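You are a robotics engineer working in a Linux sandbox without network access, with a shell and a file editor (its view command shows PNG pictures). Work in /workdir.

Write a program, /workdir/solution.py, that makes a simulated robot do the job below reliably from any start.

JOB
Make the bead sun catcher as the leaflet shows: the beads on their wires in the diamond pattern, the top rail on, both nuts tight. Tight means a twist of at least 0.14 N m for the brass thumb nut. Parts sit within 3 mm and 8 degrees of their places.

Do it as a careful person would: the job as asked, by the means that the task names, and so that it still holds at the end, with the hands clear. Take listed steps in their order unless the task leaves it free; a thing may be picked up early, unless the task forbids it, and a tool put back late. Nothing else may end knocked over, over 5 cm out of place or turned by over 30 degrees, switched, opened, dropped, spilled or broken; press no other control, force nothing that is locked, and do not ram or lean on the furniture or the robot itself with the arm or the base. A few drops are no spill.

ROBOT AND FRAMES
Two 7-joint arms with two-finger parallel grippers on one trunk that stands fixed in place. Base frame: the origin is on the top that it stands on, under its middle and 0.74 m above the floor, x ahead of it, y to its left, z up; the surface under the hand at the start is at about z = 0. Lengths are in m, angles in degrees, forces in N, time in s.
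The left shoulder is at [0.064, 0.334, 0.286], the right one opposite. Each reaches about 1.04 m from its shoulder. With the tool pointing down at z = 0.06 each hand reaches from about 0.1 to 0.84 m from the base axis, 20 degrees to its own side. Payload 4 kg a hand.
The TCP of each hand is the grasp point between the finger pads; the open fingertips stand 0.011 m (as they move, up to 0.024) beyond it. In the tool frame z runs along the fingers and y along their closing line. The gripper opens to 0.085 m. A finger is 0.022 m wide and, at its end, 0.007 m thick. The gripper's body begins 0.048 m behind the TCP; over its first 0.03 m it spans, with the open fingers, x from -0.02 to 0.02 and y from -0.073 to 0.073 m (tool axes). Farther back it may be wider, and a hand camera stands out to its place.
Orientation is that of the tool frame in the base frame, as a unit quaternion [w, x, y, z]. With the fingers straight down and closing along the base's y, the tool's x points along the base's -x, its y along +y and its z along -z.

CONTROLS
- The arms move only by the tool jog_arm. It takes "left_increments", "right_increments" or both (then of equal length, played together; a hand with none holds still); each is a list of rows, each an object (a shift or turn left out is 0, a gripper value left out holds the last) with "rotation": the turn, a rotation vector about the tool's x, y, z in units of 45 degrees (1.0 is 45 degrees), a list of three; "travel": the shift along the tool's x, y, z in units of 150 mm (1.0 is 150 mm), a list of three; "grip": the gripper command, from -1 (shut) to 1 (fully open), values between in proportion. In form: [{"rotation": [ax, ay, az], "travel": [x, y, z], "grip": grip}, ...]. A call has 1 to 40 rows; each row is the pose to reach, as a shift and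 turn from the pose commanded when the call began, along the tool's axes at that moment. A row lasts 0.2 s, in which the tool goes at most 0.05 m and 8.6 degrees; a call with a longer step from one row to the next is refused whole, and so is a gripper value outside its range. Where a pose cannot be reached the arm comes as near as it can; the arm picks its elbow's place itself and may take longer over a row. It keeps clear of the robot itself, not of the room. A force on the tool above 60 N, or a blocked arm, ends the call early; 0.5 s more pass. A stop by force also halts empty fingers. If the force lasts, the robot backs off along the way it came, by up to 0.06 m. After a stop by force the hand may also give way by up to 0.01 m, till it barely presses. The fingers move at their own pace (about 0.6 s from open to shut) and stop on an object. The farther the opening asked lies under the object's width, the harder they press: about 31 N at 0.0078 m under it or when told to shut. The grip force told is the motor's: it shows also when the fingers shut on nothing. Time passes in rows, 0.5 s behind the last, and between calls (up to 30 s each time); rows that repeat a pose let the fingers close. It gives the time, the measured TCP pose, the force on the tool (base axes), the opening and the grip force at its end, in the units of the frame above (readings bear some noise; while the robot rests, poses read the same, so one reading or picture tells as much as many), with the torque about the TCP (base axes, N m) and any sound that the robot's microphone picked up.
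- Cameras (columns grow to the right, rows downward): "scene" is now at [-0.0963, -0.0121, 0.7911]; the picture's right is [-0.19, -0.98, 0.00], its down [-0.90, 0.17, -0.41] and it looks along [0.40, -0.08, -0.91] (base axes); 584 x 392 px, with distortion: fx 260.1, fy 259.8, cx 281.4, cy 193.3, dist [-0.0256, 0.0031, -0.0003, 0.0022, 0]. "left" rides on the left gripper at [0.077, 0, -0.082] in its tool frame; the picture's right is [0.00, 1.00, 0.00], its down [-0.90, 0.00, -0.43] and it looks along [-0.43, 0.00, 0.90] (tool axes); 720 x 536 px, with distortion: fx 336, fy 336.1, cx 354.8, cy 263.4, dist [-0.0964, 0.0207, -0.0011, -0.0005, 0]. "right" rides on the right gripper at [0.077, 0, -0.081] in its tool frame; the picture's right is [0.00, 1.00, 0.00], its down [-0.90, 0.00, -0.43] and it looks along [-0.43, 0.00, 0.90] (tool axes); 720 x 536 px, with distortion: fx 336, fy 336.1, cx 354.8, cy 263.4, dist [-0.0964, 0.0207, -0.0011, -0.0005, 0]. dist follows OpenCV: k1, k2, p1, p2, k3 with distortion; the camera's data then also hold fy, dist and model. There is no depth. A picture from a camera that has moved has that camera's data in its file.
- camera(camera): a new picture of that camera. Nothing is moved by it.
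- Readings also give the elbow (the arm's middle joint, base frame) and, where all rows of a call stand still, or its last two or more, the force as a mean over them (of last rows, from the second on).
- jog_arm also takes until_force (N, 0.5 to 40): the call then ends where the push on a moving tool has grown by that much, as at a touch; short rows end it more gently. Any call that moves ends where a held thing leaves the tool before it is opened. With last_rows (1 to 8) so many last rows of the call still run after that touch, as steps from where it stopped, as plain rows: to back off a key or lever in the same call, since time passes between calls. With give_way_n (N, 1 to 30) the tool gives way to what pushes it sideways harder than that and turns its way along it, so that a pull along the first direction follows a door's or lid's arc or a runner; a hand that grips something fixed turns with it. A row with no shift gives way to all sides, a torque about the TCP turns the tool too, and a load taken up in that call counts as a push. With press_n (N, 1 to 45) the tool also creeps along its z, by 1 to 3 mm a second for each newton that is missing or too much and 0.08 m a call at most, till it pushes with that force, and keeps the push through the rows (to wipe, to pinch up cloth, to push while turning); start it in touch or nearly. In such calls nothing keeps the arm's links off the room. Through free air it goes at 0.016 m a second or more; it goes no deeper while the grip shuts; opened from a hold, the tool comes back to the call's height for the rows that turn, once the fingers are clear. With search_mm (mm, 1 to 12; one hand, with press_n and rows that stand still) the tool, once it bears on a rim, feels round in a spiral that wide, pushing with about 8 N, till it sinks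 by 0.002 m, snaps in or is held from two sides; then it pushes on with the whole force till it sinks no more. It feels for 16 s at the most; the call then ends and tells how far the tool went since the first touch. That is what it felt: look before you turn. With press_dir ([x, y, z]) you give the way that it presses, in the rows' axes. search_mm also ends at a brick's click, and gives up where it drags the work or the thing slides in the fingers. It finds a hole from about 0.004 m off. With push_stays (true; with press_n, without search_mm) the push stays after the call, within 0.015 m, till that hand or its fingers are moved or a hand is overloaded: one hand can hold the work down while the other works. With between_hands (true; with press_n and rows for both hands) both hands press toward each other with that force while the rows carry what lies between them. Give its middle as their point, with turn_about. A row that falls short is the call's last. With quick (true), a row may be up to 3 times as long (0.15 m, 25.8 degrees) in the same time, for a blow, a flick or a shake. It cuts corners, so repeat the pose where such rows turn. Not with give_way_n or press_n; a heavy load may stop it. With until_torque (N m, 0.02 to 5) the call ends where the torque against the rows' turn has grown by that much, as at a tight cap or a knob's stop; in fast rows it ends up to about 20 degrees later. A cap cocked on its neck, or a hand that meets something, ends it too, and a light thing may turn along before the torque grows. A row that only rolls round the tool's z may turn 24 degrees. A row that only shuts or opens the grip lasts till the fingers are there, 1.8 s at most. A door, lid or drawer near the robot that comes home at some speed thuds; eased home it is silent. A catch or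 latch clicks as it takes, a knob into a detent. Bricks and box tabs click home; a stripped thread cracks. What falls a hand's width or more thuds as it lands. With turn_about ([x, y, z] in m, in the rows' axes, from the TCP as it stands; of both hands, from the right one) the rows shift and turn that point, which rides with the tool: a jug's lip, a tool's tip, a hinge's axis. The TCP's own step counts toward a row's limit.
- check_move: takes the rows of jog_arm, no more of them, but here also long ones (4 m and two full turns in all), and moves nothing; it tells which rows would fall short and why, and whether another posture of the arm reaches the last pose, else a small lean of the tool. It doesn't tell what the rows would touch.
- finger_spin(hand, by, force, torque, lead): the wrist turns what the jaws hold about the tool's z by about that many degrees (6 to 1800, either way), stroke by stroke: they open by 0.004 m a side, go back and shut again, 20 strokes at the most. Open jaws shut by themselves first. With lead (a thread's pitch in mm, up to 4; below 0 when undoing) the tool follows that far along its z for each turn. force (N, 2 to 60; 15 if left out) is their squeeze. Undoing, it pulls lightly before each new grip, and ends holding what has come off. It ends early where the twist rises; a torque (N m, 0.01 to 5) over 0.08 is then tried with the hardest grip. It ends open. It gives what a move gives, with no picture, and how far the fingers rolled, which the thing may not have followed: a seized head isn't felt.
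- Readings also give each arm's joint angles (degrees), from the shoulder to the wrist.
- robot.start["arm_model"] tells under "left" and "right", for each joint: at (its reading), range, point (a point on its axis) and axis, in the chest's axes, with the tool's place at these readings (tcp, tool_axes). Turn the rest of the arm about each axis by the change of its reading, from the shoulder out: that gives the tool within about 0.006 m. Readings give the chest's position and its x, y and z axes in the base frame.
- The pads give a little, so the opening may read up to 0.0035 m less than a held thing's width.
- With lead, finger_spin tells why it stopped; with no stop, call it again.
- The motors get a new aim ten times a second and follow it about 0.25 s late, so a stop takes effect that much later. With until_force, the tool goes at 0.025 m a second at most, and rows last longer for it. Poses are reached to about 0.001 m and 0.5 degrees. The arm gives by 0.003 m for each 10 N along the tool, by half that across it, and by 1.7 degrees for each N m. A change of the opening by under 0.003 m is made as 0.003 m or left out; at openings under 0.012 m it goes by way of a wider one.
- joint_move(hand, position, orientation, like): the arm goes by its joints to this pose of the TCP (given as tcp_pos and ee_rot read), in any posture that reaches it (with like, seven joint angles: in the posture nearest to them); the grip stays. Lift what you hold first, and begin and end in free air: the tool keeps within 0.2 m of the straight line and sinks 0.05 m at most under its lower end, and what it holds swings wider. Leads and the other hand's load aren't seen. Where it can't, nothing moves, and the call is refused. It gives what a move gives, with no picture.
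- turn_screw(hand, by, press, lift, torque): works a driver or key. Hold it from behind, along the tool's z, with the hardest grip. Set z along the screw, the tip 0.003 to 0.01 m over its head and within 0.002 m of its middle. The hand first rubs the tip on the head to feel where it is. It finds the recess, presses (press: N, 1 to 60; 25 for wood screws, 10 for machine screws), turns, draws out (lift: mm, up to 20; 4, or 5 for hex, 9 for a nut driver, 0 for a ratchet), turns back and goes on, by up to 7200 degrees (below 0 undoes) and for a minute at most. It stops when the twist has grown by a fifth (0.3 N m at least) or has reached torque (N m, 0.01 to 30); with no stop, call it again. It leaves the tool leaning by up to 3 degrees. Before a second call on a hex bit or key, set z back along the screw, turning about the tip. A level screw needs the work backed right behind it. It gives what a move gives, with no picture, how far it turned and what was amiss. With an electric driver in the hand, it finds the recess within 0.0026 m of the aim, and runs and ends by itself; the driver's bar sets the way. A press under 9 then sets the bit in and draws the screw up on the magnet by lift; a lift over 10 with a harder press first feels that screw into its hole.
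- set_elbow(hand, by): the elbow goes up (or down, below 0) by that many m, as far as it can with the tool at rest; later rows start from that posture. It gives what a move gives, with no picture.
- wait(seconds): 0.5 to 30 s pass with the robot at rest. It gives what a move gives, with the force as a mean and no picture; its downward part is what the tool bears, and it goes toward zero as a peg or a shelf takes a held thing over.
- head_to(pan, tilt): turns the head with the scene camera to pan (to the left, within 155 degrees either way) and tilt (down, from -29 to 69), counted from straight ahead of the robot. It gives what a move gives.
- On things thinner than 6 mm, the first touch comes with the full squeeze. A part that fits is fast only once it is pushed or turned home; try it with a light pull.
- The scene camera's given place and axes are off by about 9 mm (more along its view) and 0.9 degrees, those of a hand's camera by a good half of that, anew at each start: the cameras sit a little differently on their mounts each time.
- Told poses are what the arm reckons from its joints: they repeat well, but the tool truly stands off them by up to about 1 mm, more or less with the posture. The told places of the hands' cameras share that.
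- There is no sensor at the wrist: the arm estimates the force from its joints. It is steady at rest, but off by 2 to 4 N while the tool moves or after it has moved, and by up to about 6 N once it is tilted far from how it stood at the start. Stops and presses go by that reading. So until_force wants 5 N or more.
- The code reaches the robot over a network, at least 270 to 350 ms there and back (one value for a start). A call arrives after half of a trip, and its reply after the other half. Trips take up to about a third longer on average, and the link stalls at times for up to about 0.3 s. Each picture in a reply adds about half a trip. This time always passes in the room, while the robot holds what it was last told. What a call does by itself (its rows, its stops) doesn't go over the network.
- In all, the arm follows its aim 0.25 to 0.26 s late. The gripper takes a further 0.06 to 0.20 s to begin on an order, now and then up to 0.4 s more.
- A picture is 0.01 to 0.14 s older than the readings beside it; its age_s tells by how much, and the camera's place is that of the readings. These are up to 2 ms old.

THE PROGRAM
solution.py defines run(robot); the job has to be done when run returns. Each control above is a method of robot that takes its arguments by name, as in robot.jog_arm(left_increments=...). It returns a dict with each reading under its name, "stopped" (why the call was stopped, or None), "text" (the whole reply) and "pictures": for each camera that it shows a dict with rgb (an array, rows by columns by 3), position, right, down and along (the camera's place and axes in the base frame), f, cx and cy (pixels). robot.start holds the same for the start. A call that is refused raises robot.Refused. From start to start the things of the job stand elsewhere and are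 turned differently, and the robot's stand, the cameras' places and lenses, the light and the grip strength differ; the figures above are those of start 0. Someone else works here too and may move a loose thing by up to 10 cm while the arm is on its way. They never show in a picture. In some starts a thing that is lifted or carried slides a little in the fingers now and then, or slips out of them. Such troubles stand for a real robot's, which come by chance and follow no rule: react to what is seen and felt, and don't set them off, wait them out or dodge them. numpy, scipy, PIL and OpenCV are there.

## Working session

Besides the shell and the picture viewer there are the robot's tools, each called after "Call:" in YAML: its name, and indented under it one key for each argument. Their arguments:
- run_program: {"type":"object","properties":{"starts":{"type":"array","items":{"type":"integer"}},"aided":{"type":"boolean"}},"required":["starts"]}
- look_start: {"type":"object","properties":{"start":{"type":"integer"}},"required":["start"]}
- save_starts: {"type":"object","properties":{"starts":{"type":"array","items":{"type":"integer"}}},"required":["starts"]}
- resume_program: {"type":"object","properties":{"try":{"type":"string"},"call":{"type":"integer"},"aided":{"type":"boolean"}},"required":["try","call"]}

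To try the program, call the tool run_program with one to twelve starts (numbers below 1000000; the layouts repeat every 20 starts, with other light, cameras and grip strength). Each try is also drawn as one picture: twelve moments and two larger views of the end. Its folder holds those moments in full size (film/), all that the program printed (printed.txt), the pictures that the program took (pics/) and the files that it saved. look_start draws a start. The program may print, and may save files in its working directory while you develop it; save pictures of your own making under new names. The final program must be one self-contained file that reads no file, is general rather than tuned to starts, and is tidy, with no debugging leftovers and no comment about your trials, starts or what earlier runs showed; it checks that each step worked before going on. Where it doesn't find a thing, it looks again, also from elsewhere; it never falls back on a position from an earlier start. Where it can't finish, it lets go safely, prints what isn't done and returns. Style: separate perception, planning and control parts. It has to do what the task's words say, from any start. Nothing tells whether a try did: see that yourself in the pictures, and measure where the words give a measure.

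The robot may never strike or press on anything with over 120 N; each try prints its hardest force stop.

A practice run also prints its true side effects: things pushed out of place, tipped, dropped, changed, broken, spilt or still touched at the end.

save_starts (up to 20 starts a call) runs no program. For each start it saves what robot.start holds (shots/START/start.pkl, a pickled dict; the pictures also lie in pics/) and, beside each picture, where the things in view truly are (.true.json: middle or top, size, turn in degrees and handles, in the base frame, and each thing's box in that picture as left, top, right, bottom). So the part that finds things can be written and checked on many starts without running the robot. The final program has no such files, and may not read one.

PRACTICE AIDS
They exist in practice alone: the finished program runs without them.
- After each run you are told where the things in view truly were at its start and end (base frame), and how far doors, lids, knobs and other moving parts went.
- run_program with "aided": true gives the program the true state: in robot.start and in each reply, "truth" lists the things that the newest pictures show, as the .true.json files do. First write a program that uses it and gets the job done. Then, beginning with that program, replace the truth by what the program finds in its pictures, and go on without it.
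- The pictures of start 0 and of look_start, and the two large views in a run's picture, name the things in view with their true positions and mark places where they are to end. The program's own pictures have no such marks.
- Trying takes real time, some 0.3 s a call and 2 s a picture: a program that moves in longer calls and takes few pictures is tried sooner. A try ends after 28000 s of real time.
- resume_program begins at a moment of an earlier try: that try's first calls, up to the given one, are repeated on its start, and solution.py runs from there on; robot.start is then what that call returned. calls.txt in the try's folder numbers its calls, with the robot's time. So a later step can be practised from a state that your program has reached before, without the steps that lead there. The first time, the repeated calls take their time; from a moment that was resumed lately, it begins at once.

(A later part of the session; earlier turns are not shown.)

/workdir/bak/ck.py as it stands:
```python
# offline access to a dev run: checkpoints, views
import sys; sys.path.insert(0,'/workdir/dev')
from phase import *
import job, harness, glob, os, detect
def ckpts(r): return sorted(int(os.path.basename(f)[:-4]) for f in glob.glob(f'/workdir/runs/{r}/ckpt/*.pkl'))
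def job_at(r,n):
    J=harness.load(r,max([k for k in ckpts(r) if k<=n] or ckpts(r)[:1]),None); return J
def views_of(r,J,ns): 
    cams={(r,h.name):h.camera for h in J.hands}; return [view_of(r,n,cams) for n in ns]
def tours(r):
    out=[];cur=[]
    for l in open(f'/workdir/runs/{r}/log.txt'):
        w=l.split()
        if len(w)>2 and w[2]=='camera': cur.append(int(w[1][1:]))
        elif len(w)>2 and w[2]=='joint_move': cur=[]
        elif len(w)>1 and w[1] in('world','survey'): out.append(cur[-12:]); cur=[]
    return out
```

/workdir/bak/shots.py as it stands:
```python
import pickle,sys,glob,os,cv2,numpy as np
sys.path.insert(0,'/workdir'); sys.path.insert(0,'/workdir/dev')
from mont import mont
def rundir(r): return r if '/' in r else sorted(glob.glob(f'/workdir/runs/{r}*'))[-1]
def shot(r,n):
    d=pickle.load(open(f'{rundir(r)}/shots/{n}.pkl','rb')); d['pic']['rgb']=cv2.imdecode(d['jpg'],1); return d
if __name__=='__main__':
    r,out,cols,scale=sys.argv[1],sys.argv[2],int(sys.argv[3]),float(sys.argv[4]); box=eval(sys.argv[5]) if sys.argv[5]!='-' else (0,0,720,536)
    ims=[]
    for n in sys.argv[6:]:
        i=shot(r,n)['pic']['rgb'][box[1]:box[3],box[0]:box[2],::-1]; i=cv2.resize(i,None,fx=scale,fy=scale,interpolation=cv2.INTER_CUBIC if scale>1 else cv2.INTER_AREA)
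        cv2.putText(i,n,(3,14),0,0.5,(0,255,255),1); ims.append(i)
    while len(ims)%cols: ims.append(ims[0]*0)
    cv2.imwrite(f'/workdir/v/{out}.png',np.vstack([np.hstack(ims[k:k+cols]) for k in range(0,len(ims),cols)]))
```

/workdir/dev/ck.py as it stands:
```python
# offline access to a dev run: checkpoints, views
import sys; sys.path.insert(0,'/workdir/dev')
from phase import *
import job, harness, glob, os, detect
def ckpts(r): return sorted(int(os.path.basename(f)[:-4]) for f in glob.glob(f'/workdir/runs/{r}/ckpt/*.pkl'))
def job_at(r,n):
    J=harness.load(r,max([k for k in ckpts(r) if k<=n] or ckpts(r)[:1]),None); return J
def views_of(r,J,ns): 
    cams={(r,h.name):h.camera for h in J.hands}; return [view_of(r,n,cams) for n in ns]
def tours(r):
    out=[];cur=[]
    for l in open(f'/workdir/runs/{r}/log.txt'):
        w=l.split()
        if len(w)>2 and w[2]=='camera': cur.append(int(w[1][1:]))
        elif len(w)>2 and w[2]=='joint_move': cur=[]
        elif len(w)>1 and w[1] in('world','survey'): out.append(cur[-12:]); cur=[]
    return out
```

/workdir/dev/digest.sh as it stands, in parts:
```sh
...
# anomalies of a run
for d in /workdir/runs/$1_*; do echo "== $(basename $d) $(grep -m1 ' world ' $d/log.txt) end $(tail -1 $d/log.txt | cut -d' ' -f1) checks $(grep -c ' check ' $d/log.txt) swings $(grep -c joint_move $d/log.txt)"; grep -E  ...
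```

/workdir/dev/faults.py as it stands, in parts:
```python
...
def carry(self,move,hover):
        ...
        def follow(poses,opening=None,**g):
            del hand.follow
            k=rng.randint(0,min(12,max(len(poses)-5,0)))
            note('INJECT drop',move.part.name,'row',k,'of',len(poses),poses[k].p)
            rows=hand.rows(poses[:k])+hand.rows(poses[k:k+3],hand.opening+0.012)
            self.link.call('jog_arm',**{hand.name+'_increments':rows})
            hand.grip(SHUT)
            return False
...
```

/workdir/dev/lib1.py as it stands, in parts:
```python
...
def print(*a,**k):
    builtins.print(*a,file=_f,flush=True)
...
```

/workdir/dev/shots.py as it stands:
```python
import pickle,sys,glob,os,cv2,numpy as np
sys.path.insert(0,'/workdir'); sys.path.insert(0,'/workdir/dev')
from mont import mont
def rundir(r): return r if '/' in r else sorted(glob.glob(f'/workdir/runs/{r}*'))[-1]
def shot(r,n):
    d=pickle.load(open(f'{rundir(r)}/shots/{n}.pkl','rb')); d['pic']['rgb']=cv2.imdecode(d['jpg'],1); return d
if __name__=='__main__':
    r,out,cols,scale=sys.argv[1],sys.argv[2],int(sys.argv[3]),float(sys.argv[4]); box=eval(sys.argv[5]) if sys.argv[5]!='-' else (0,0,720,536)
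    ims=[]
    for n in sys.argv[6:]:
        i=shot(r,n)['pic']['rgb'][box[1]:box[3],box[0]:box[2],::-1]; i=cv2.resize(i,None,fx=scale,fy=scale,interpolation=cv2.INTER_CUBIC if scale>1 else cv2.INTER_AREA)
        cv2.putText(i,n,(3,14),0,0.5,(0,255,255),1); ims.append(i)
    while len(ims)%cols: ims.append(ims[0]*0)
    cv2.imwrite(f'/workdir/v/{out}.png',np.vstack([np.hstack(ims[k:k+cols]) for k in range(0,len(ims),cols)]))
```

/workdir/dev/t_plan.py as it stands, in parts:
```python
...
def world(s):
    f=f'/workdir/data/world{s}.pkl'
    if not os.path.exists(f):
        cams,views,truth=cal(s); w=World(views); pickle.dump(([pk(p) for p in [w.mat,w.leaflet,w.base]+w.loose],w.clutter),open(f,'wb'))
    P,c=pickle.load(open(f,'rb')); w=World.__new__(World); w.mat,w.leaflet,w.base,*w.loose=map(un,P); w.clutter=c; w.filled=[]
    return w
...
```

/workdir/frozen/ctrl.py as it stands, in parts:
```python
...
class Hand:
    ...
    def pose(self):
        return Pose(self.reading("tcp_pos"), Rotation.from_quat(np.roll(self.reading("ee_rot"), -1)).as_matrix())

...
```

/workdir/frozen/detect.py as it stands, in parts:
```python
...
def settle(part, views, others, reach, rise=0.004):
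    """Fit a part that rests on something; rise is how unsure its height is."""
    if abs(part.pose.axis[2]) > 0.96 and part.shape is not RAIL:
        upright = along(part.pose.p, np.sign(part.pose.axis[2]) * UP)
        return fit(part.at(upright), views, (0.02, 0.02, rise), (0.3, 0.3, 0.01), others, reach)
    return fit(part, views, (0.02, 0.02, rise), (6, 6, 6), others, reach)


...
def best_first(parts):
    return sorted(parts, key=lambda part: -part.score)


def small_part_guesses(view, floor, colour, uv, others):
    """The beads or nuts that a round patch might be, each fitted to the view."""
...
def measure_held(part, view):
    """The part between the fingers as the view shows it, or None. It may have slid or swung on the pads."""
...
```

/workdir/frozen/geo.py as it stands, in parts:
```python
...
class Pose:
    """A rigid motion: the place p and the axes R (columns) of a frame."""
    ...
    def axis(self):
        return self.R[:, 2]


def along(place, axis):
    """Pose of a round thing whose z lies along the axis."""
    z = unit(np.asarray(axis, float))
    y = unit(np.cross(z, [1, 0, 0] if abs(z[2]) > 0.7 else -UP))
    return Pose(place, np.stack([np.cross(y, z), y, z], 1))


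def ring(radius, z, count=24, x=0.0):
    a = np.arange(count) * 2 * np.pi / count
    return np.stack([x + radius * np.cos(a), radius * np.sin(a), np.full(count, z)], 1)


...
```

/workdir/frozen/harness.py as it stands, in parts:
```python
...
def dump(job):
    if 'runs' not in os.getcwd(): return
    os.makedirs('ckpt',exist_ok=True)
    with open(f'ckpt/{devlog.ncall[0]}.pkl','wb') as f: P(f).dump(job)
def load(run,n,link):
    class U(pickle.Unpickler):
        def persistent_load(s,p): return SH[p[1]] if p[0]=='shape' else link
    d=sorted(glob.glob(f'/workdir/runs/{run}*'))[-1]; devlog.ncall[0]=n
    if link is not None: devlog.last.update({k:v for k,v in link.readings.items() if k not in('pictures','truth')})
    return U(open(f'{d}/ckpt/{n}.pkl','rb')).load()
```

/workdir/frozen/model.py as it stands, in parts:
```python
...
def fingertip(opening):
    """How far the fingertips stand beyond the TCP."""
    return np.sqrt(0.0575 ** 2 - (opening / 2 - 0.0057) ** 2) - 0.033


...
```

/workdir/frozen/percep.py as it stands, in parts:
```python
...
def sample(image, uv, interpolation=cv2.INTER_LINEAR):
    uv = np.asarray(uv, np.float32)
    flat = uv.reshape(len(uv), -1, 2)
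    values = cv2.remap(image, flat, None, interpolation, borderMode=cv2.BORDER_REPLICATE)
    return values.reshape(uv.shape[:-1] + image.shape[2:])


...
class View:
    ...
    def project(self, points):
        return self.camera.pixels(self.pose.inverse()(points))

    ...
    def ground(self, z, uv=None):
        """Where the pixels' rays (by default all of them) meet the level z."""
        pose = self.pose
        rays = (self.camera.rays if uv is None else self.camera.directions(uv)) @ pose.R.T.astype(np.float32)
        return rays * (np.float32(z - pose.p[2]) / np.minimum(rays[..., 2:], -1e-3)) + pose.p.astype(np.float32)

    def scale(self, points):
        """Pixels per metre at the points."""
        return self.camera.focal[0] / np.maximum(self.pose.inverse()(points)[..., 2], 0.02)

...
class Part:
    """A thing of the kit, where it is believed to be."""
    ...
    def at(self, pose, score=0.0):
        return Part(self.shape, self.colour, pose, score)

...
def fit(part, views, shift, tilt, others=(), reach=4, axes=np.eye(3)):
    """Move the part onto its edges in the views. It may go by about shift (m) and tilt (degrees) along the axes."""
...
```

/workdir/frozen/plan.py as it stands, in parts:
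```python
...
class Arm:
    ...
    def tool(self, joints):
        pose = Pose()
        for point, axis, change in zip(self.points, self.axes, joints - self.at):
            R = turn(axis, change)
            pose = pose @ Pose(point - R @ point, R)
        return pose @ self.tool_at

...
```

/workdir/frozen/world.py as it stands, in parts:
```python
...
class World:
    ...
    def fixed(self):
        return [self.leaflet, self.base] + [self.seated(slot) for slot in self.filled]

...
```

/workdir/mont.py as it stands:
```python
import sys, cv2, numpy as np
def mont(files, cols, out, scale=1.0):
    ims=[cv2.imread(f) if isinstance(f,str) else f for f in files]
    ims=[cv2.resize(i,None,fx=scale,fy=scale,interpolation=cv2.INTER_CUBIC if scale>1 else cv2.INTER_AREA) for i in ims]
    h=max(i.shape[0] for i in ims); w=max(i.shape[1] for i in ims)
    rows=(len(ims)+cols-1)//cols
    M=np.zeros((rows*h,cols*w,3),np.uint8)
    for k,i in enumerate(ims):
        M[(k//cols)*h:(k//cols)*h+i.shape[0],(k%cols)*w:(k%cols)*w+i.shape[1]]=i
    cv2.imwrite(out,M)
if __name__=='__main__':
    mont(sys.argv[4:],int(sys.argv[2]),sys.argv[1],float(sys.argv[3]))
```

Call:
run_program:
  starts: [19,17,15,5]
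  aided: true

```text
start 19: the program ran to its end; ended at 1836 s after 755 calls; force stops 0; side effects: none; picture: runs/023_start19/film.png
truly, at the start (base frame, m): sun catcher base middle [0.438, 0.087, 0.068], turned 91.0 degrees; blue resin bead middle [0.149, -0.121, 0.011], turned -138.0 degrees; white resin bead middle [0.282, 0.222, 0.021], turned -41.0 degrees; red resin bead middle [0.4, -0.2, 0.021], turned -19.0 degrees; white resin bead middle [0.328, 0.22, 0.021], turned 166.0 degrees; blue resin bead middle [0.376, 0.431, 0.011], turned 59.0 degrees; white resin bead middle [0.178, -0.078, 0.011], turned 104.0 degrees; red resin bead middle [0.436, 0.374, 0.021], turned 99.0 degrees; yellow resin bead middle [0.392, -0.088, 0.021], turned 28.0 degrees; red resin bead middle [0.329, 0.317, 0.021], turned 105.0 degrees; white resin bead middle [0.355, 0.131, 0.021], turned 117.0 degrees; blue resin bead middle [0.459, 0.307, 0.021], turned 9.0 degrees; white resin bead middle [0.164, -0.237, 0.011], turned -90.0 degrees; red resin bead middle [0.379, 0.309, 0.021], turned 110.0 degrees; white resin bead middle [0.331, -0.201, 0.021], turned -10.0 degrees; blue resin bead middle [0.194, 0.388, 0.021], turned 166.0 degrees
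truly, at the end (base frame, m): sun catcher base middle [0.439, 0.085, 0.068], turned 91.0 degrees; white resin bead middle [0.44, 0.027, 0.067], turned -44.0 degrees; red resin bead middle [0.44, 0.085, 0.045], turned -2.0 degrees; white resin bead middle [0.439, 0.114, 0.045], turned -167.0 degrees; blue resin bead middle [0.438, 0.142, 0.045], turned 41.0 degrees; white resin bead middle [0.438, 0.143, 0.067], turned 56.0 degrees; red resin bead middle [0.439, 0.055, 0.067], turned 52.0 degrees; yellow resin bead middle [0.44, 0.085, 0.067], turned 54.0 degrees; red resin bead middle [0.439, 0.113, 0.067], turned 110.0 degrees; white resin bead middle [0.439, 0.114, 0.089], turned 34.0 degrees; blue resin bead middle [0.439, 0.026, 0.045], turned -26.0 degrees; red resin bead middle [0.439, 0.084, 0.089], turned 113.0 degrees; white resin bead middle [0.439, 0.055, 0.045], turned -19.0 degrees; pale top rail middle [0.44, 0.084, 0.108], turned -89.0 degrees; dark side post middle [0.439, 0.183, 0.068], turned 132.0 degrees; dark side post middle [0.441, -0.014, 0.068], turned -95.0 degrees
The sun catcher is made and both nuts are tight.

start 17: the program ran to its end; ended at 886 s after 427 calls; force stops 0; side effects: sc post0 on the floor; picture: runs/023_start17/film.png
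truly, at the start (base frame, m): sun catcher base middle [0.378, -0.076, 0.068], turned 99.0 degrees; blue resin bead middle [0.131, -0.193, 0.011], turned 51.0 degrees; white resin bead middle [0.192, 0.041, 0.021], turned -149.0 degrees; red resin bead middle [0.287, -0.317, 0.021], turned -90.0 degrees; white resin bead middle [0.196, -0.014, 0.021], turned -94.0 degrees; blue resin bead middle [0.393, 0.208, 0.021], turned 66.0 degrees; white resin bead middle [0.184, -0.42, 0.011], turned 62.0 degrees; red resin bead middle [0.461, 0.061, 0.021], turned 57.0 degrees; yellow resin bead middle [0.388, -0.237, 0.021], turned -115.0 degrees; red resin bead middle [0.33, 0.078, 0.021], turned -145.0 degrees; white resin bead middle [0.344, -0.332, 0.021], turned -33.0 degrees; blue resin bead middle [0.458, 0.242, 0.012], turned 157.0 degrees; white resin bead middle [0.268, -0.428, 0.011], turned -86.0 degrees; red resin bead middle [0.287, -0.1, 0.021], turned 113.0 degrees; white resin bead middle [0.287, -0.373, 0.021], turned -90.0 degrees; blue resin bead middle [0.276, 0.131, 0.021], turned -15.0 degrees
truly, at the end (base frame, m): sun catcher base middle [0.378, -0.077, 0.068], turned 99.0 degrees; blue resin bead middle [0.388, -0.134, 0.089], turned 51.0 degrees; white resin bead middle [0.373, -0.048, 0.045], turned -123.0 degrees; red resin bead middle [0.378, -0.076, 0.089], turned -25.0 degrees; white resin bead middle [0.374, -0.049, 0.089], turned 116.0 degrees; red resin bead middle [0.378, -0.077, 0.045], turned 50.0 degrees; yellow resin bead middle [0.378, -0.078, 0.067], turned -112.0 degrees; red resin bead middle [0.374, -0.049, 0.067], turned -151.0 degrees; white resin bead middle [0.387, -0.135, 0.067], turned -24.0 degrees; blue resin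 bead middle [0.369, -0.02, 0.089], turned 65.0 degrees; white resin bead middle [0.382, -0.105, 0.089], turned -82.0 degrees; blue resin bead middle [0.369, -0.02, 0.045], turned 0.0 degrees; pale top rail middle [0.24, -0.093, 0.023], turned -90.0 degrees; dark side post middle [0.393, -0.174, 0.068], turned 46.0 degrees; brass thumb nut middle [0.287, -0.013, 0.019], turned 125.0 degrees; brass thumb nut middle [0.371, -0.395, 0.019], turned -54.0 degrees
Not done: spacer 2 is not on; top rail is not on; nut 1 is not on; nut 2 is not on.

start 15: the program ran to its end; ended at 1791 s after 728 calls; force stops 0; side effects: none; picture: runs/023_start15/film.png
truly, at the start (base frame, m): sun catcher base middle [0.35, 0.107, 0.068], turned -90.0 degrees; blue resin bead middle [0.281, 0.158, 0.021], turned -71.0 degrees; white resin bead middle [0.213, 0.387, 0.021], turned -156.0 degrees; red resin bead middle [0.359, -0.227, 0.012], turned -169.0 degrees; white resin bead middle [0.423, 0.274, 0.021], turned 68.0 degrees; blue resin bead middle [0.287, 0.229, 0.021], turned 92.0 degrees; white resin bead middle [0.145, 0.051, 0.011], turned 9.0 degrees; red resin bead middle [0.291, 0.323, 0.021], turned 11.0 degrees; yellow resin bead middle [0.376, -0.138, 0.021], turned -179.0 degrees; red resin bead middle [0.139, 0.165, 0.011], turned -9.0 degrees; white resin bead middle [0.453, 0.075, 0.021], turned 120.0 degrees; blue resin bead middle [0.31, 0.27, 0.021], turned 110.0 degrees; white resin bead middle [0.166, -0.217, 0.011], turned -90.0 degrees; red resin bead middle [0.438, 0.4, 0.021], turned -13.0 degrees; white resin bead middle [0.312, -0.115, 0.021], turned -97.0 degrees; blue resin bead middle [0.511, 0.306, 0.012], turned -49.0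 degrees
truly, at the end (base frame, m): sun catcher base middle [0.351, 0.108, 0.068], turned -91.0 degrees; blue resin bead middle [0.349, 0.05, 0.045], turned 5.0 degrees; white resin bead middle [0.35, 0.08, 0.089], turned 107.0 degrees; red resin bead middle [0.352, 0.137, 0.067], turned 20.0 degrees; white resin bead middle [0.35, 0.079, 0.045], turned 35.0 degrees; blue resin bead middle [0.349, 0.05, 0.089], turned 32.0 degrees; white resin bead middle [0.35, 0.05, 0.067], turned 63.0 degrees; red resin bead middle [0.351, 0.108, 0.045], turned -36.0 degrees; yellow resin bead middle [0.351, 0.107, 0.067], turned -170.0 degrees; red resin bead middle [0.35, 0.079, 0.067], turned -43.0 degrees; white resin bead middle [0.352, 0.138, 0.045], turned 115.0 degrees; blue resin bead middle [0.352, 0.165, 0.045], turned 50.0 degrees; white resin bead middle [0.352, 0.137, 0.089], turned 143.0 degrees; red resin bead middle [0.35, 0.108, 0.089], turned -28.0 degrees; white resin bead middle [0.352, 0.167, 0.067], turned -74.0 degrees; blue resin bead middle [0.352, 0.165, 0.089], turned 114.0 degrees
The sun catcher is made and both nuts are tight.

start 5: the program ran to its end; ended at 1831 s after 744 calls; force stops 0; side effects: none; picture: runs/023_start5/film.png
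truly, at the start (base frame, m): sun catcher base middle [0.372, -0.089, 0.068], turned 89.0 degrees; white resin bead middle [0.193, 0.048, 0.021], turned -122.0 degrees; red resin bead middle [0.287, -0.317, 0.021], turned -90.0 degrees; white resin bead middle [0.47, 0.231, 0.011], turned -72.0 degrees; blue resin bead middle [0.27, 0.073, 0.021], turned -170.0 degrees; white resin bead middle [0.23, -0.442, 0.011], turned 35.0 degrees; red resin bead middle [0.411, 0.237, 0.012], turned -179.0 degrees; yellow resin bead middle [0.501, -0.066, 0.012], turned -86.0 degrees; red resin bead middle [0.425, 0.094, 0.021], turned -94.0 degrees; white resin bead middle [0.461, -0.225, 0.021], turned 8.0 degrees; blue resin bead middle [0.251, 0.026, 0.021], turned 135.0 degrees; white resin bead middle [0.192, -0.279, 0.021], turned 145.0 degrees; red resin bead middle [0.189, 0.239, 0.012], turned -176.0 degrees; white resin bead middle [0.326, -0.246, 0.021], turned 95.0 degrees; blue resin bead middle [0.387, 0.111, 0.021], turned 97.0 degrees; pale top rail middle [0.174, -0.142, 0.014], turned 114.0 degrees
truly, at the end (base frame, m): sun catcher base middle [0.372, -0.091, 0.068], turned 88.0 degrees; white resin bead middle [0.373, -0.061, 0.045], turned -148.0 degrees; red resin bead middle [0.371, -0.119, 0.067], turned -48.0 degrees; white resin bead middle [0.374, -0.033, 0.067], turned -78.0 degrees; blue resin bead middle [0.371, -0.148, 0.045], turned 159.0 degrees; red resin bead middle [0.373, -0.062, 0.067], turned 152.0 degrees; yellow resin bead middle [0.372, -0.091, 0.067], turned -133.0 degrees; red resin bead middle [0.372, -0.09, 0.045], turned -121.0 degrees; white resin bead middle [0.371, -0.12, 0.045], turned 48.0 degrees; blue resin bead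 middle [0.375, -0.033, 0.045], turned 118.0 degrees; white resin bead middle [0.37, -0.148, 0.067], turned 137.0 degrees; pale top rail middle [0.372, -0.091, 0.108], turned 88.0 degrees; dark side post middle [0.369, -0.189, 0.068], turned 162.0 degrees; dark side post middle [0.376, 0.007, 0.068], turned 7.0 degrees; brass thumb nut middle [0.376, 0.007, 0.122], turned -67.0 degrees; brass thumb nut middle [0.369, -0.188, 0.122], turned -141.0 degrees
The sun catcher is made and both nuts are tight.
```

```bash
cd /workdir
for d in runs/023_*; do echo "== $(basename $d)"; grep -E "INJECT| new | survey |FAILED|DRAG|NOT SEATED|PUT BACK|REPLAN|refind|INSPECT|RETURN|heard" $d/log.txt | awk '$1>40' | sed -E 's/INJECT drop/DROP/; s/\[-?0.0000 -?0.0000 -?1.0000\]/up/; s/(0\.[0-9]{3})[0-9]/\1/g; s/ bead//; s/ of [0-9]+//; s/#.*heard/heard/' | cut -c1-62 | tr '\n' ';' | cut -c1-1300; echo; done
```

```text
== 023_start15
145 DROP red row 6 [0.387 0.232 0.164];149   heard: thud;160 NOT SEATED red of row 1, wire 3;198 survey (15 2 2 1);198 INJECT base [0.045 -0.040 0.000] -4.6 true [0.350 0.106 0.;233 DROP red row 4 [0.389 0.153 0.166];236   heard: thud;241 refind [-45.3 40.6 -0.004] 0.614;248 NOT SEATED red of row 1, wire 3;248 new red [0.437 0.094 0.022] [0.890 0.455 0.004] 0.645;282 new spacer [0.497 0.168 0.005] [-0.916 -0.373 0.140] 0.539;448 INJECT base [0.019 0.028 0.000] 1.0 true [0.349 0.106 0.03;480 refind [-19.0 -28.9 -0.107] 0.726;480 REPLAN [-74.9 -0.552 0.000] True;651 REPLAN [0.000 0.000 0.000] False;720 DROP spacer row 8 [0.344 0.323 0.300];726   heard: thud;744 new spacer [0.498 0.157 0.006] [0.895 0.444 0.017] 0.513;744 new spacer [0.373 0.317 0.015] [0.063 -0.997 -0.025] 0.504;784 DROP spacer row 2 [0.497 0.160 0.167];787   heard: thud;810 new spacer [0.491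 0.173 0.007] [0.311 0.950 0.013] 0.501;840 new spacer [0.411 -0.055 0.021] [-0.508 -0.860 0.010] 0.56;913 survey (2 1 2 1);981 DROP rail row 1 [0.240 0.106 0.167];983   heard: thud;987 new rail [0.240 0.105 0.023] [0.091 0.005 0.995] 0.773;1026 DROP nut row 3 [0.357 -0.065 0.170];1029   heard: thud;1041 NOT SEATED nut 1;1041 new nut [0.339 -0.078 0.018] up 0.484;1064 DROP nut row 6 [0.394 0.307 0.164];1067   heard: thud;1109 s

== 023_start17
117 new white [0.192 0.041 0.021] up 0.687;514 INJECT base [0.018 -0.024 0.000] 5.7 true [0.377 -0.077 0.;542 refind [-19.6 27.3 -0.166] 0.784;542 REPLAN [-35.7 0.154 -0.000] True;542 DROP spacer row 4 [0.393 -0.172 0.268];560 NOT SEATED spacer 1;599 survey (2 1 2 1);705 survey (2 0 2 1);758 survey (2 0 2 1);806 survey (2 0 2 1);858 survey (2 0 2 1);

== 023_start19
112 DROP white row 3 [0.382 0.107 0.164];115   heard: thud;125 NOT SEATED white of row 1, wire 2;164 survey (16 2 2 1);213 INJECT base [0.036 0.015 0.000] -13.0 true [0.438 0.086 0.;236 refind [-37.1 -15.4 -0.188] 0.711;236 REPLAN [75.9 0.641 -0.000] True;411 PICK FAILED 0.000;413 new red [0.308 0.259 0.021] up 0.589;458   heard: thud | stopped in row 7 (left hand): the held thi;462 new white [0.250 -0.047 0.021] up 0.657;477 DROP white row 9 [0.413 0.119 0.164];480   heard: thud;491 NOT SEATED white of row 2, wire 5;526 survey (8 2 2 1);575 INJECT base [-0.045 -0.025 0.000] 0.614 true [0.437 0.085 ;607 refind [45.3 25.0 0.222] 0.730;607 REPLAN [46.0 -9.6 0.000] True;763 DROP spacer row 0 [0.463 -0.091 0.179];771 new spacer [0.461 -0.093 0.044] up 0.505;845 DROP rail row 5 [0.324 0.084 0.172];859 NOT SEATED top rail;859 new rail [0.304 0.082 0.016] up 0.646;902 DROP nut row 3 [0.485 -0.111 0.168];904   heard: thud;917 NOT SEATED nut 1;917 new nut [0.510 -0.066 0.008] up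 0.593;942 DROP nut row 8 [0.372 0.187 0.169];946   heard: thud;986 survey (2 0 2 0);1252 INJECT nut unseen;1272 PICK FAILED 0.009;1289 PICK FAILED 0.009;1301 PICK FAILED 0.004;1303 DRAG nut [0.378 0.210 0.020] left [180.0 0.000 0.000] [0.;1345 REPLAN [180.0 -4.4 -0.000] False;1376 REPLAN [-90.0 -3.5 0.000] False;1

== 023_start5
106 new white [0.393 -0.288 0.021] up 0.688;106 INJECT base [-0.043 0.005 0.000] -1.3 true [0.372 -0.088 0;129 refind [43.7 -5.3 -0.098] 0.767;129 REPLAN [74.1 -0.581 -0.000] True;310 INJECT base [0.012 -0.054 0.000] -10.5 true [0.372 -0.090 ;341 refind [-11.9 54.0 -0.060] 0.769;341 REPLAN [104.0 51.8 -0.000] True;509 DROP red row 0 [0.191 0.201 0.128];566 survey (5 2 2 1);739 DROP red row 12 [0.257 0.066 0.167];744   heard: thud;784 survey (5 2 2 1);834 new red [0.386 -0.288 0.022] [-0.517 0.855 0.013] 0.731;946 DROP spacer row 1 [0.353 -0.396 0.213];948   heard: thud;954 new spacer [0.366 -0.440 0.005] [0.030 -0.999 0.025] 0.592;972 DROP spacer row 7 [0.436 0.038 0.185];976   heard: thud;983 new spacer [0.431 0.056 0.022] [-0.988 0.145 -0.037] 0.662;1164 DROP nut row 0 [0.419 -0.376 0.136];1172 new nut [0.419 -0.377 0.018] up 0.578;1368 INJECT nut unseen;1404 DROP nut row 3 [0.237 0.115 0.169];1406   heard: thud;1412 new nut [0.215 0.119 0.018] up 0.587;1496 survey (2 0 1 0);1779 RETURN nut 1 True;
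```

```bash
cd /workdir; awk '$1>=1258 && $1<=1420' runs/023_start19/log.txt | grep -E "MOVE|sharpen|touch|changed by|FAILED|DRAG|held|REPLAN|camera" | sed -E 's/stopped in row [0-9]+ \((left|right) hand\)//; s/; the commanded.*//; s/J \([^)]*\)//; s/the force on the tool changed by as much as was asked/touch/; s/ rt [0-9]+//' | cut -c1-140 | head -44; grep -E "RETURN" -A12 runs/023_start5/log.txt | grep -E "finger_spin|spun" | sed -E 's/J \([^)]*\)//' | cut -c1-200
```

```text
1267   #547 camera left
1267 sharpen nut [0.3783 0.2094 0.0202] nut [0.3781 0.2098 0.0200] [0.3060 0.7872 0.5353] 0.5650 (1.8 1.0)
1272   #549 jog_arm l 2 {'until_force': 8} [0.3831 0.2236 0.0473]  F (-1 0 1) op 0.0269 0 : touch
1272 PICK FAILED 0.0092
1274   #551 camera left
1274 sharpen nut [0.3779 0.2096 0.0198] nut [0.3774 0.2094 0.0197] [0.3491 0.7695 0.5347] 0.5778 (1.8 1.0)
1274 MOVE nut 2 left [0.3775 0.2095 0.0198] [-114.6 37.0 0.0000] [150.0 -20.7 -0.0000] False 9.0
1284   #555 camera left
1284 sharpen nut [0.3775 0.2095 0.0198] nut [0.3780 0.2098 0.0197] [0.3236 0.8065 0.4948] 0.5614 (2.0 1.0)
1289   #557 jog_arm l 2 {'until_force': 8} [0.3832 0.2231 0.0475]  F (-2 1 2) op 0.0262 0 : touch
1289 PICK FAILED 0.0091
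1291   #559 camera left
1291 sharpen nut [0.3780 0.2098 0.0200] nut [0.3785 0.2100 0.0200] [0.2975 0.8290 0.4736] 0.6061 (1.9 1.0)
1291 MOVE nut 2 left [0.3785 0.2100 0.0201] [-109.7 53.0 0.0000] [150.0 -8.7 -0.0000] False 8.9
1296   #562 camera left
1296 sharpen nut [0.3785 0.2100 0.0201] nut [0.3783 0.2094 0.0201] [0.2781 0.8501 0.4472] 0.6400 (1.9 1.0)
1301   #564 jog_arm l 2 {'until_force': 8} [0.3839 0.2277 0.0401]  F (-3 1 4) op 0.0262 0 : touch
1301 PICK FAILED 0.0049
1303   #566 camera left
1303 sharpen nut [0.3783 0.2095 0.0202] nut [0.3782 0.2100 0.0202] [0.2763 0.8507 0.4472] 0.6291 (1.9 1.0)
1303 DRAG nut [0.3782 0.2100 0.0202] left [180.0 0.0000 0.0000] [0.0125 0.0217 0.0000]
1310   #569 camera left
1310 sharpen nut [0.3782 0.2100 0.0202] nut [0.3781 0.2101 0.0202] [0.2626 0.8347 0.4841] 0.5515 (2.0 1.0)
1317   #571 jog_arm l 11 {'until_force': 5} [0.3796 0.2095 0.0565]  F (-2 0 1) op 0.0000 23 : touch
1326   #576 camera left
1326 sharpen nut [0.3917 0.2325 0.0201] nut [0.3907 0.2288 0.0175] [0.0000 0.0001 1.0000] 0.4114 (1.8 1.0)
1326 MOVE nut 2 left [0.3907 0.2286 0.0180] [170.0 0.0000 0.0000] [-164.3 0.0000 0.0000] True 0.3880
1333   #579 camera left
1333 sharpen nut [0.3907 0.2286 0.0180] nut [0.3880 0.2309 0.0180] [-0.0001 0.0000 1.0000] 0.4476 (2.0 1.0)
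1345   #586 camera left
1345 held ([-3.3 0.0531 6.0] 4.2 0.4355)
1345 REPLAN [180.0 -4.4 -0.0000] False
1350   #589 camera left
1350 held [-0.0810 0.0401 -0.1010] 0.6080 0.4519
1358   #594 camera left
1358 sharpen nut [0.3247 0.1054 0.0190] nut [0.3211 0.1055 0.0189] [-0.0001 -0.0000 1.0000] 0.4396 (2.0 1.0)
1358 MOVE nut 2 left [0.3217 0.1055 0.0180] [-110.0 0.0000 0.0000] [-74.1 0.0000 0.0000] True 0.1661
1364   #597 camera left
1364 sharpen nut [0.3217 0.1055 0.0180] nut [0.3239 0.1020 0.0180] [0.0000 0.0000 1.0000] 0.4427 (2.0 1.0)
1376   #604 camera left
1376 held ([-4.0 0.2389 6.1] 3.5 0.4896)
1376 REPLAN [-90.0 -3.5 0.0000] False
1381   #607 camera left
1381 held [-0.2221 0.0159 0.1463] 0.6409 0.4865
1798   #735 finger_spin r 0 {'by': 1080, 'torque': 0.07, 'lead': 1.25} [0.3701 -0.1886 0.1421]  F (0 -1 0) op 0.0334 0 the twist at the wrist rose to the torque asked for fingers rolled: 2.0 | strokes
1800 spun True 0.0006
1813   #738 finger_spin r 0 {'by': 90, 'torque': 0.15, 'force': 60} [0.3689 -0.1884 0.1417]  F (0 -2 1) op 0.0323 0 the twist at the wrist rose to the torque asked for fingers rolled: 2.0 | strokes: 2
```

```bash
cd /workdir; awk '$1>=1381 && $1<=1500' runs/023_start19/log.txt | grep -E "MOVE|sharpen|FAILED|DRAG|held|REPLAN|lowered" | cut -c1-130 | head -24; python dev/shots.py 023_start19 a 4 1.6 "(260,200,460,380)" 547 569 576 579 586 594 597 604
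```

```text
1381 held [-0.2221 0.0159 0.1463] 0.6409 0.4865
1389 sharpen nut [0.3755 0.2906 0.0182] nut [0.3760 0.2879 0.0181] [0.0001 0.0000 1.0000] 0.3916 (2.0 1.0)
1389 MOVE nut 2 left [0.3761 0.2879 0.0180] [-80.0 0.0000 0.0000] [-73.9 0.0000 0.0000] True 0.0594
1394 sharpen nut [0.3761 0.2879 0.0180] nut [0.3759 0.2882 0.0180] [0.0001 0.0001 1.0000] 0.3001 (1.6 1.0)
1405 held ([0.4840 0.6407 -0.5129] 1.3 0.3721)
1411 lowered -0.0008 0.0068
1414 held ([-3.5 -0.4770 6.1] 3.6 0.4429)
1414 REPLAN [-90.0 -4.6 0.0000] False
1419 held [-0.6440 -0.0080 0.6977] 1.5 0.4613
1427 sharpen nut [0.3755 0.2911 0.0174] nut [0.3760 0.2884 0.0174] [0.0000 -0.0003 1.0000] 0.3840 (1.9 1.0)
1427 MOVE nut 2 left [0.3759 0.2880 0.0180] [-140.0 0.0000 0.0000] [-134.0 0.0000 0.0000] True 0.1729
1432 sharpen nut [0.3759 0.2880 0.0180] nut [0.3731 0.2892 0.0180] [0.0000 -0.0000 1.0000] 0.4591 (2.0 1.0)
1444 held ([-0.9261 0.9107 0.2461] 0.9558 0.3816)
1449 lowered 0.0004 0.0056
1451 held ([-0.0093 -0.0870 0.0442] 0.4344 0.3970)
1457 lowered 0.0005 0.0055
1460 held ([-5.4 -0.6042 2.6] 61.8 0.4798)
1460 REPLAN [-90.0 60.3 0.0000] False
1466 held [0.4604 0.0131 -0.6614] 0.1658 0.4558
1477 sharpen nut [0.3753 0.2906 0.0201] nut [0.3762 0.2800 0.0189] [0.1000 0.8818 0.4608] 0.4666 (2.0 1.0)
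1477 MOVE nut 2 left [0.3761 0.2810 0.0202] [-96.5 20.0 -0.0000] [-120.0 -42.6 -0.0000] False 6.6
1483 sharpen nut [0.3761 0.2810 0.0202] nut [0.3769 0.2799 0.0167] [0.0001 0.0003 -1.0000] 0.5005 (1.9 1.0)
1483 MOVE nut 2 left [0.3768 0.2798 0.0180] [-120.0 -20.0 -0.0000] [-90.0 58.0 0.0000] False 14.2
1492 sharpen nut [0.3768 0.2798 0.0180] nut [0.3767 0.2803 0.0179] [-0.0001 0.0002 -1.0000] 0.5805 (1.9 1.0)
```

View /workdir/v/a.png

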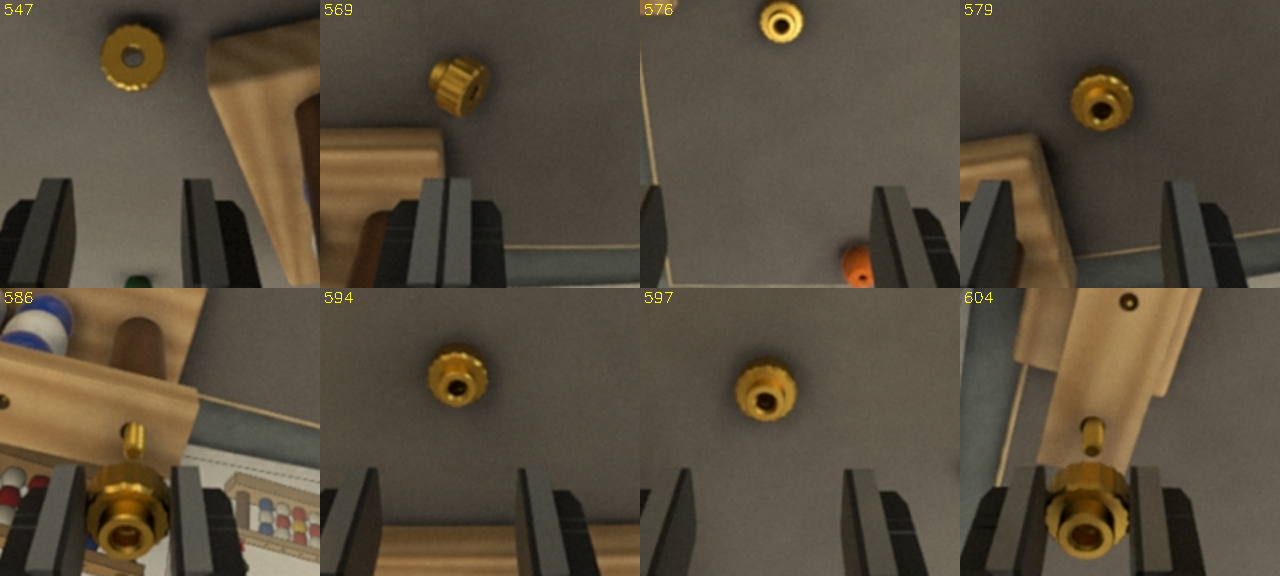

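```bash
cd /workdir/dev; cat > t_nut.py <<'E'
from ck import *
from detect import *
r='023_start19'
for n,p in ((576,(0.3917,0.2325,0.018)),(579,(0.3907,0.2286,0.018)),(594,(0.3247,0.1054,0.018)),(597,(0.3217,0.1055,0.018))):
    J=job_at(r,n); W=J.world; v,=views_of(r,J,[n]); others=W.fixed()
    part=Part(NUT,'gold',Pose(p)); seen=settle(part,[v],others,8,0.0005); uv=v.project(seen.pose.p)
    g=small_part_guesses(v,MAT_TOP,'yellow',uv,others)
    print(n,'seen',round(seen.score,2),[(x.shape.name,round(x.pose.axis[2],1).item(),round(x.score,2).item(),(1000*(x.pose.p-seen.pose.p)).round(1).tolist()) for x in best_first(g)[:3]+[x for x in g if x.pose.axis[2]<-0.96]])
    best=best_first(settle(Part(NUT,'gold',along(seen.pose.p*[1,1,0]+[dx,dy,0.018],-UP)),[v],others,4,0.0005) for dx in np.arange(-6,7,2)*1e-3 for dy in np.arange(-6,7,2)*1e-3)[0]
    print('   best flipped',round(best.score,2),(1000*(best.pose.p-seen.pose.p)).round(1))
E
python t_nut.py
```

```text
576 seen 0.41 [('nut', -1.0, 0.41, [-0.1, 2.2, -0.1]), ('nut', 1.0, 0.41, [0.0, 0.1, -0.4]), ('nut', 0.0, 0.35, [-0.9, 0.7, 3.1]), ('nut', -1.0, 0.41, [-0.1, 2.2, -0.1])]
   best flipped 0.41 [-0.1  2.2  0. ]
579 seen 0.45 [('nut', 1.0, 0.45, [0.1, 0.0, -0.2]), ('nut', -0.0, 0.35, [0.3, 0.9, 3.2]), ('nut', -0.0, 0.33, [1.0, -0.5, 3.0]), ('nut', -1.0, 0.2, [0.9, 0.1, 0.0])]
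   best flipped 0.49 [ 3.6 -0.6 -0. ]
594 seen 0.44 [('nut', 1.0, 0.44, [0.2, -0.0, -0.3]), ('nut', 0.4, 0.38, [2.1, -2.2, 1.4]), ('nut', 0.4, 0.38, [3.5, 0.3, 1.0]), ('nut', -1.0, 0.18, [-0.4, -0.0, -0.1])]
   best flipped 0.52 [ 4.  -0.2 -0. ]
597 seen 0.44 [('nut', 1.0, 0.45, [0.1, 0.2, -0.5]), ('nut', -0.0, 0.34, [1.3, 1.3, 3.0]), ('nut', 0.1, 0.34, [-0.6, 1.0, 3.5]), ('nut', -1.0, 0.16, [0.0, -0.8, 0.1])]
   best flipped 0.5 [ 1.5  3.3 -0. ]
```

```bash
cd /workdir/dev; cat > t_nut2.py <<'E'
from ck import *
from detect import *
import re,pickle
def cases():
    for d in sorted(glob.glob('/workdir/runs/01[5-9]_*')+glob.glob('/workdir/runs/02[1-3]_*')):
        r=os.path.basename(d)
        if not os.path.exists(d+'/log.txt') or not os.path.exists(d+'/ckpt'): continue
        n=None; nut=False
        for l in open(d+'/log.txt'):
            w=l.split()
            if len(w)>2 and w[2]=='camera': n=int(w[1][1:])
            elif len(w)>2 and w[1]=='MOVE': nut=w[2]=='nut'
            elif len(w)>2 and w[1]=='sharpen' and w[2]=='nut' and '] nut [' in l:
                b=[np.array(x.split(),float) for x in re.findall(r'\[([^\]]*)\]',l)]
                yield r,n,'table',b[1],b[2]
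            elif len(w)>2 and w[1]=='held' and nut and w[2].startswith('(['): yield r,n,'held',None,None
out=[]
for r,n,kind,p,ax in cases():
    try: J=job_at(r,n)
    except Exception as e: continue
    v,=views_of(r,J,[n]); d=shot(r,n)
    if kind=='held': p=v.tool([0,0,fingertip(0.022)-0.007+0.003]); ax=-v.tool.axis
    out.append((r,n,kind,p,ax))
pickle.dump(out,open('/tmp/nutcases.pkl','wb')); print(len(out))
import collections; print(collections.Counter((k,round(a[2])) for _,_,k,_,a in out))
E
python t_nut2.py; cat > t_nut3.py <<'E'
from ck import *
from detect import *
import pickle
def rough(nut,v):
    pts=nut.pose(np.stack([ring(r,NUT_HEIGHT/2) for r in np.arange(0.005,0.0091,0.001)]))
    uv=v.project(pts); f=sample(v.features,uv)[...,0]
    return np.median(np.ptp(f,axis=0))/np.median(f), np.percentile(np.ptp(f,axis=0),75)/np.median(f)
rows=[]
for r,n,kind,p,ax in pickle.load(open('/tmp/nutcases.pkl','rb')):
    if abs(ax[2])<0.96 and kind=='table': continue
    J=job_at(r,n); v,=views_of(r,J,[n]); others=J.world.fixed()
    flipped=ax[2]<0 or r=='023_start19' and 576<=n<=650
    if kind=='table':
        head=p+0.0031*ax; uv=v.project(head)
        up=settle(Part(NUT,'gold',Pose(v.ground(head[2]+0.0062*(ax[2]<0),uv[None])[0]-0.0031*UP)),[v],others,6,0.0005)
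        uv=v.project(up.pose([0,0,0.0031]))
        dn=settle(Part(NUT,'gold',along(v.ground(up.pose.p[2]-0.0031,uv[None])[0]+0.0031*UP,-UP)),[v],others,6,0.0005)
    else:
        up=measure_held(Part(NUT,'gold',along(p,ax)),v)
        if not up: print('none',r,n); continue
        h=up.pose([0,0,0.0031]); dn=fit(up.at(along(h+0.0031*up.pose.axis,-up.pose.axis)),[v],(0.004,0.001,0.004),(1,6,1),reach=10,axes=v.tool.R)
    rows.append((kind,flipped,r,n,up.score,dn.score,*rough(up,v),v.scale(up.pose.p)))
pickle.dump(rows,open('/tmp/nutrows.pkl','wb'))
for kind in('table','held'):
    a=np.array([x[4:] for x in rows if x[0]==kind and not x[1]]); print(kind,len(a),'upright: pct 0,5,50,95,100')
    for name,c in(('up',a[:,0]),('up-dn',a[:,0]-a[:,1]),('r50',a[:,2]),('r75',a[:,3])): print('  ',name,np.percentile(c,[0,5,50,95,100]).round(2))
    for x in rows:
        if x[0]==kind and (x[1] or x[6]>0.12): print('  ','FLIP' if x[1] else 'up',x[2][:3]+x[2][9:],x[3],np.round(x[4:],2).tolist())
E
python t_nut3.py 2>&1 | head -70
```

```text
295
Counter({('table', 1): 129, ('held', 1): 119, ('table', 0): 40, ('table', -1): 7})
table 118 upright: pct 0,5,50,95,100
   up [0.11 0.5  0.59 0.64 0.65]
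   up-dn [0.03 0.21 0.29 0.35 0.38]
   r50 [0.01 0.01 0.02 0.03 0.19]
   r75 [0.01 0.01 0.02 0.05 0.31]
   up 01622 175 [0.35, 0.16, 0.19, 0.31, 1761.28]
   FLIP 02143 373 [0.26, 0.53, 0.25, 0.32, 2052.09]
   FLIP 02216 494 [0.29, 0.58, 0.26, 0.34, 1950.68]
   FLIP 02315 570 [0.37, 0.58, 0.18, 0.25, 1883.22]
   FLIP 02315 587 [0.33, 0.58, 0.26, 0.34, 1901.26]
   FLIP 02319 576 [0.42, 0.4, 0.16, 0.24, 1264.66]
   FLIP 02319 579 [0.45, 0.49, 0.19, 0.36, 1795.48]
   FLIP 02319 594 [0.43, 0.5, 0.17, 0.38, 1764.18]
   FLIP 02319 597 [0.44, 0.5, 0.13, 0.22, 1793.31]
   FLIP 02319 612 [0.39, 0.52, 0.33, 0.37, 1739.92]
   FLIP 02319 615 [0.29, 0.41, 0.36, 0.43, 1779.94]
   FLIP 02319 636 [0.38, 0.54, 0.31, 0.39, 1734.4]
   FLIP 02319 639 [0.46, 0.48, 0.16, 0.23, 1789.93]
   FLIP 02319 670 [0.45, 0.51, 0.1, 0.11, 1705.76]
   FLIP 02319 673 [0.33, 0.58, 0.2, 0.31, 1876.72]
   FLIP 0235 636 [0.3, 0.5, 0.17, 0.25, 2048.08]
held 114 upright: pct 0,5,50,95,100
   up [0.38 0.49 0.6  0.64 0.67]
   up-dn [-0.18  0.18  0.3   0.38  0.41]
   r50 [0.02 0.03 0.04 0.07 0.38]
   r75 [0.04 0.05 0.06 0.14 0.48]
   FLIP 02319 586 [0.45, 0.56, 0.38, 0.42, 2462.99]
   FLIP 02319 604 [0.49, 0.56, 0.43, 0.74, 2452.71]
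   FLIP 02319 622 [0.38, 0.53, 0.49, 0.69, 2590.09]
   FLIP 02319 628 [0.48, 0.55, 0.42, 0.72, 2450.87]
   FLIP 02319 646 [0.38, 0.57, 0.39, 0.48, 2569.73]
   up 02319 651 [0.39, 0.56, 0.38, 0.48, 2574.1]
   up 02319 657 [0.38, 0.56, 0.36, 0.48, 2578.81]
```

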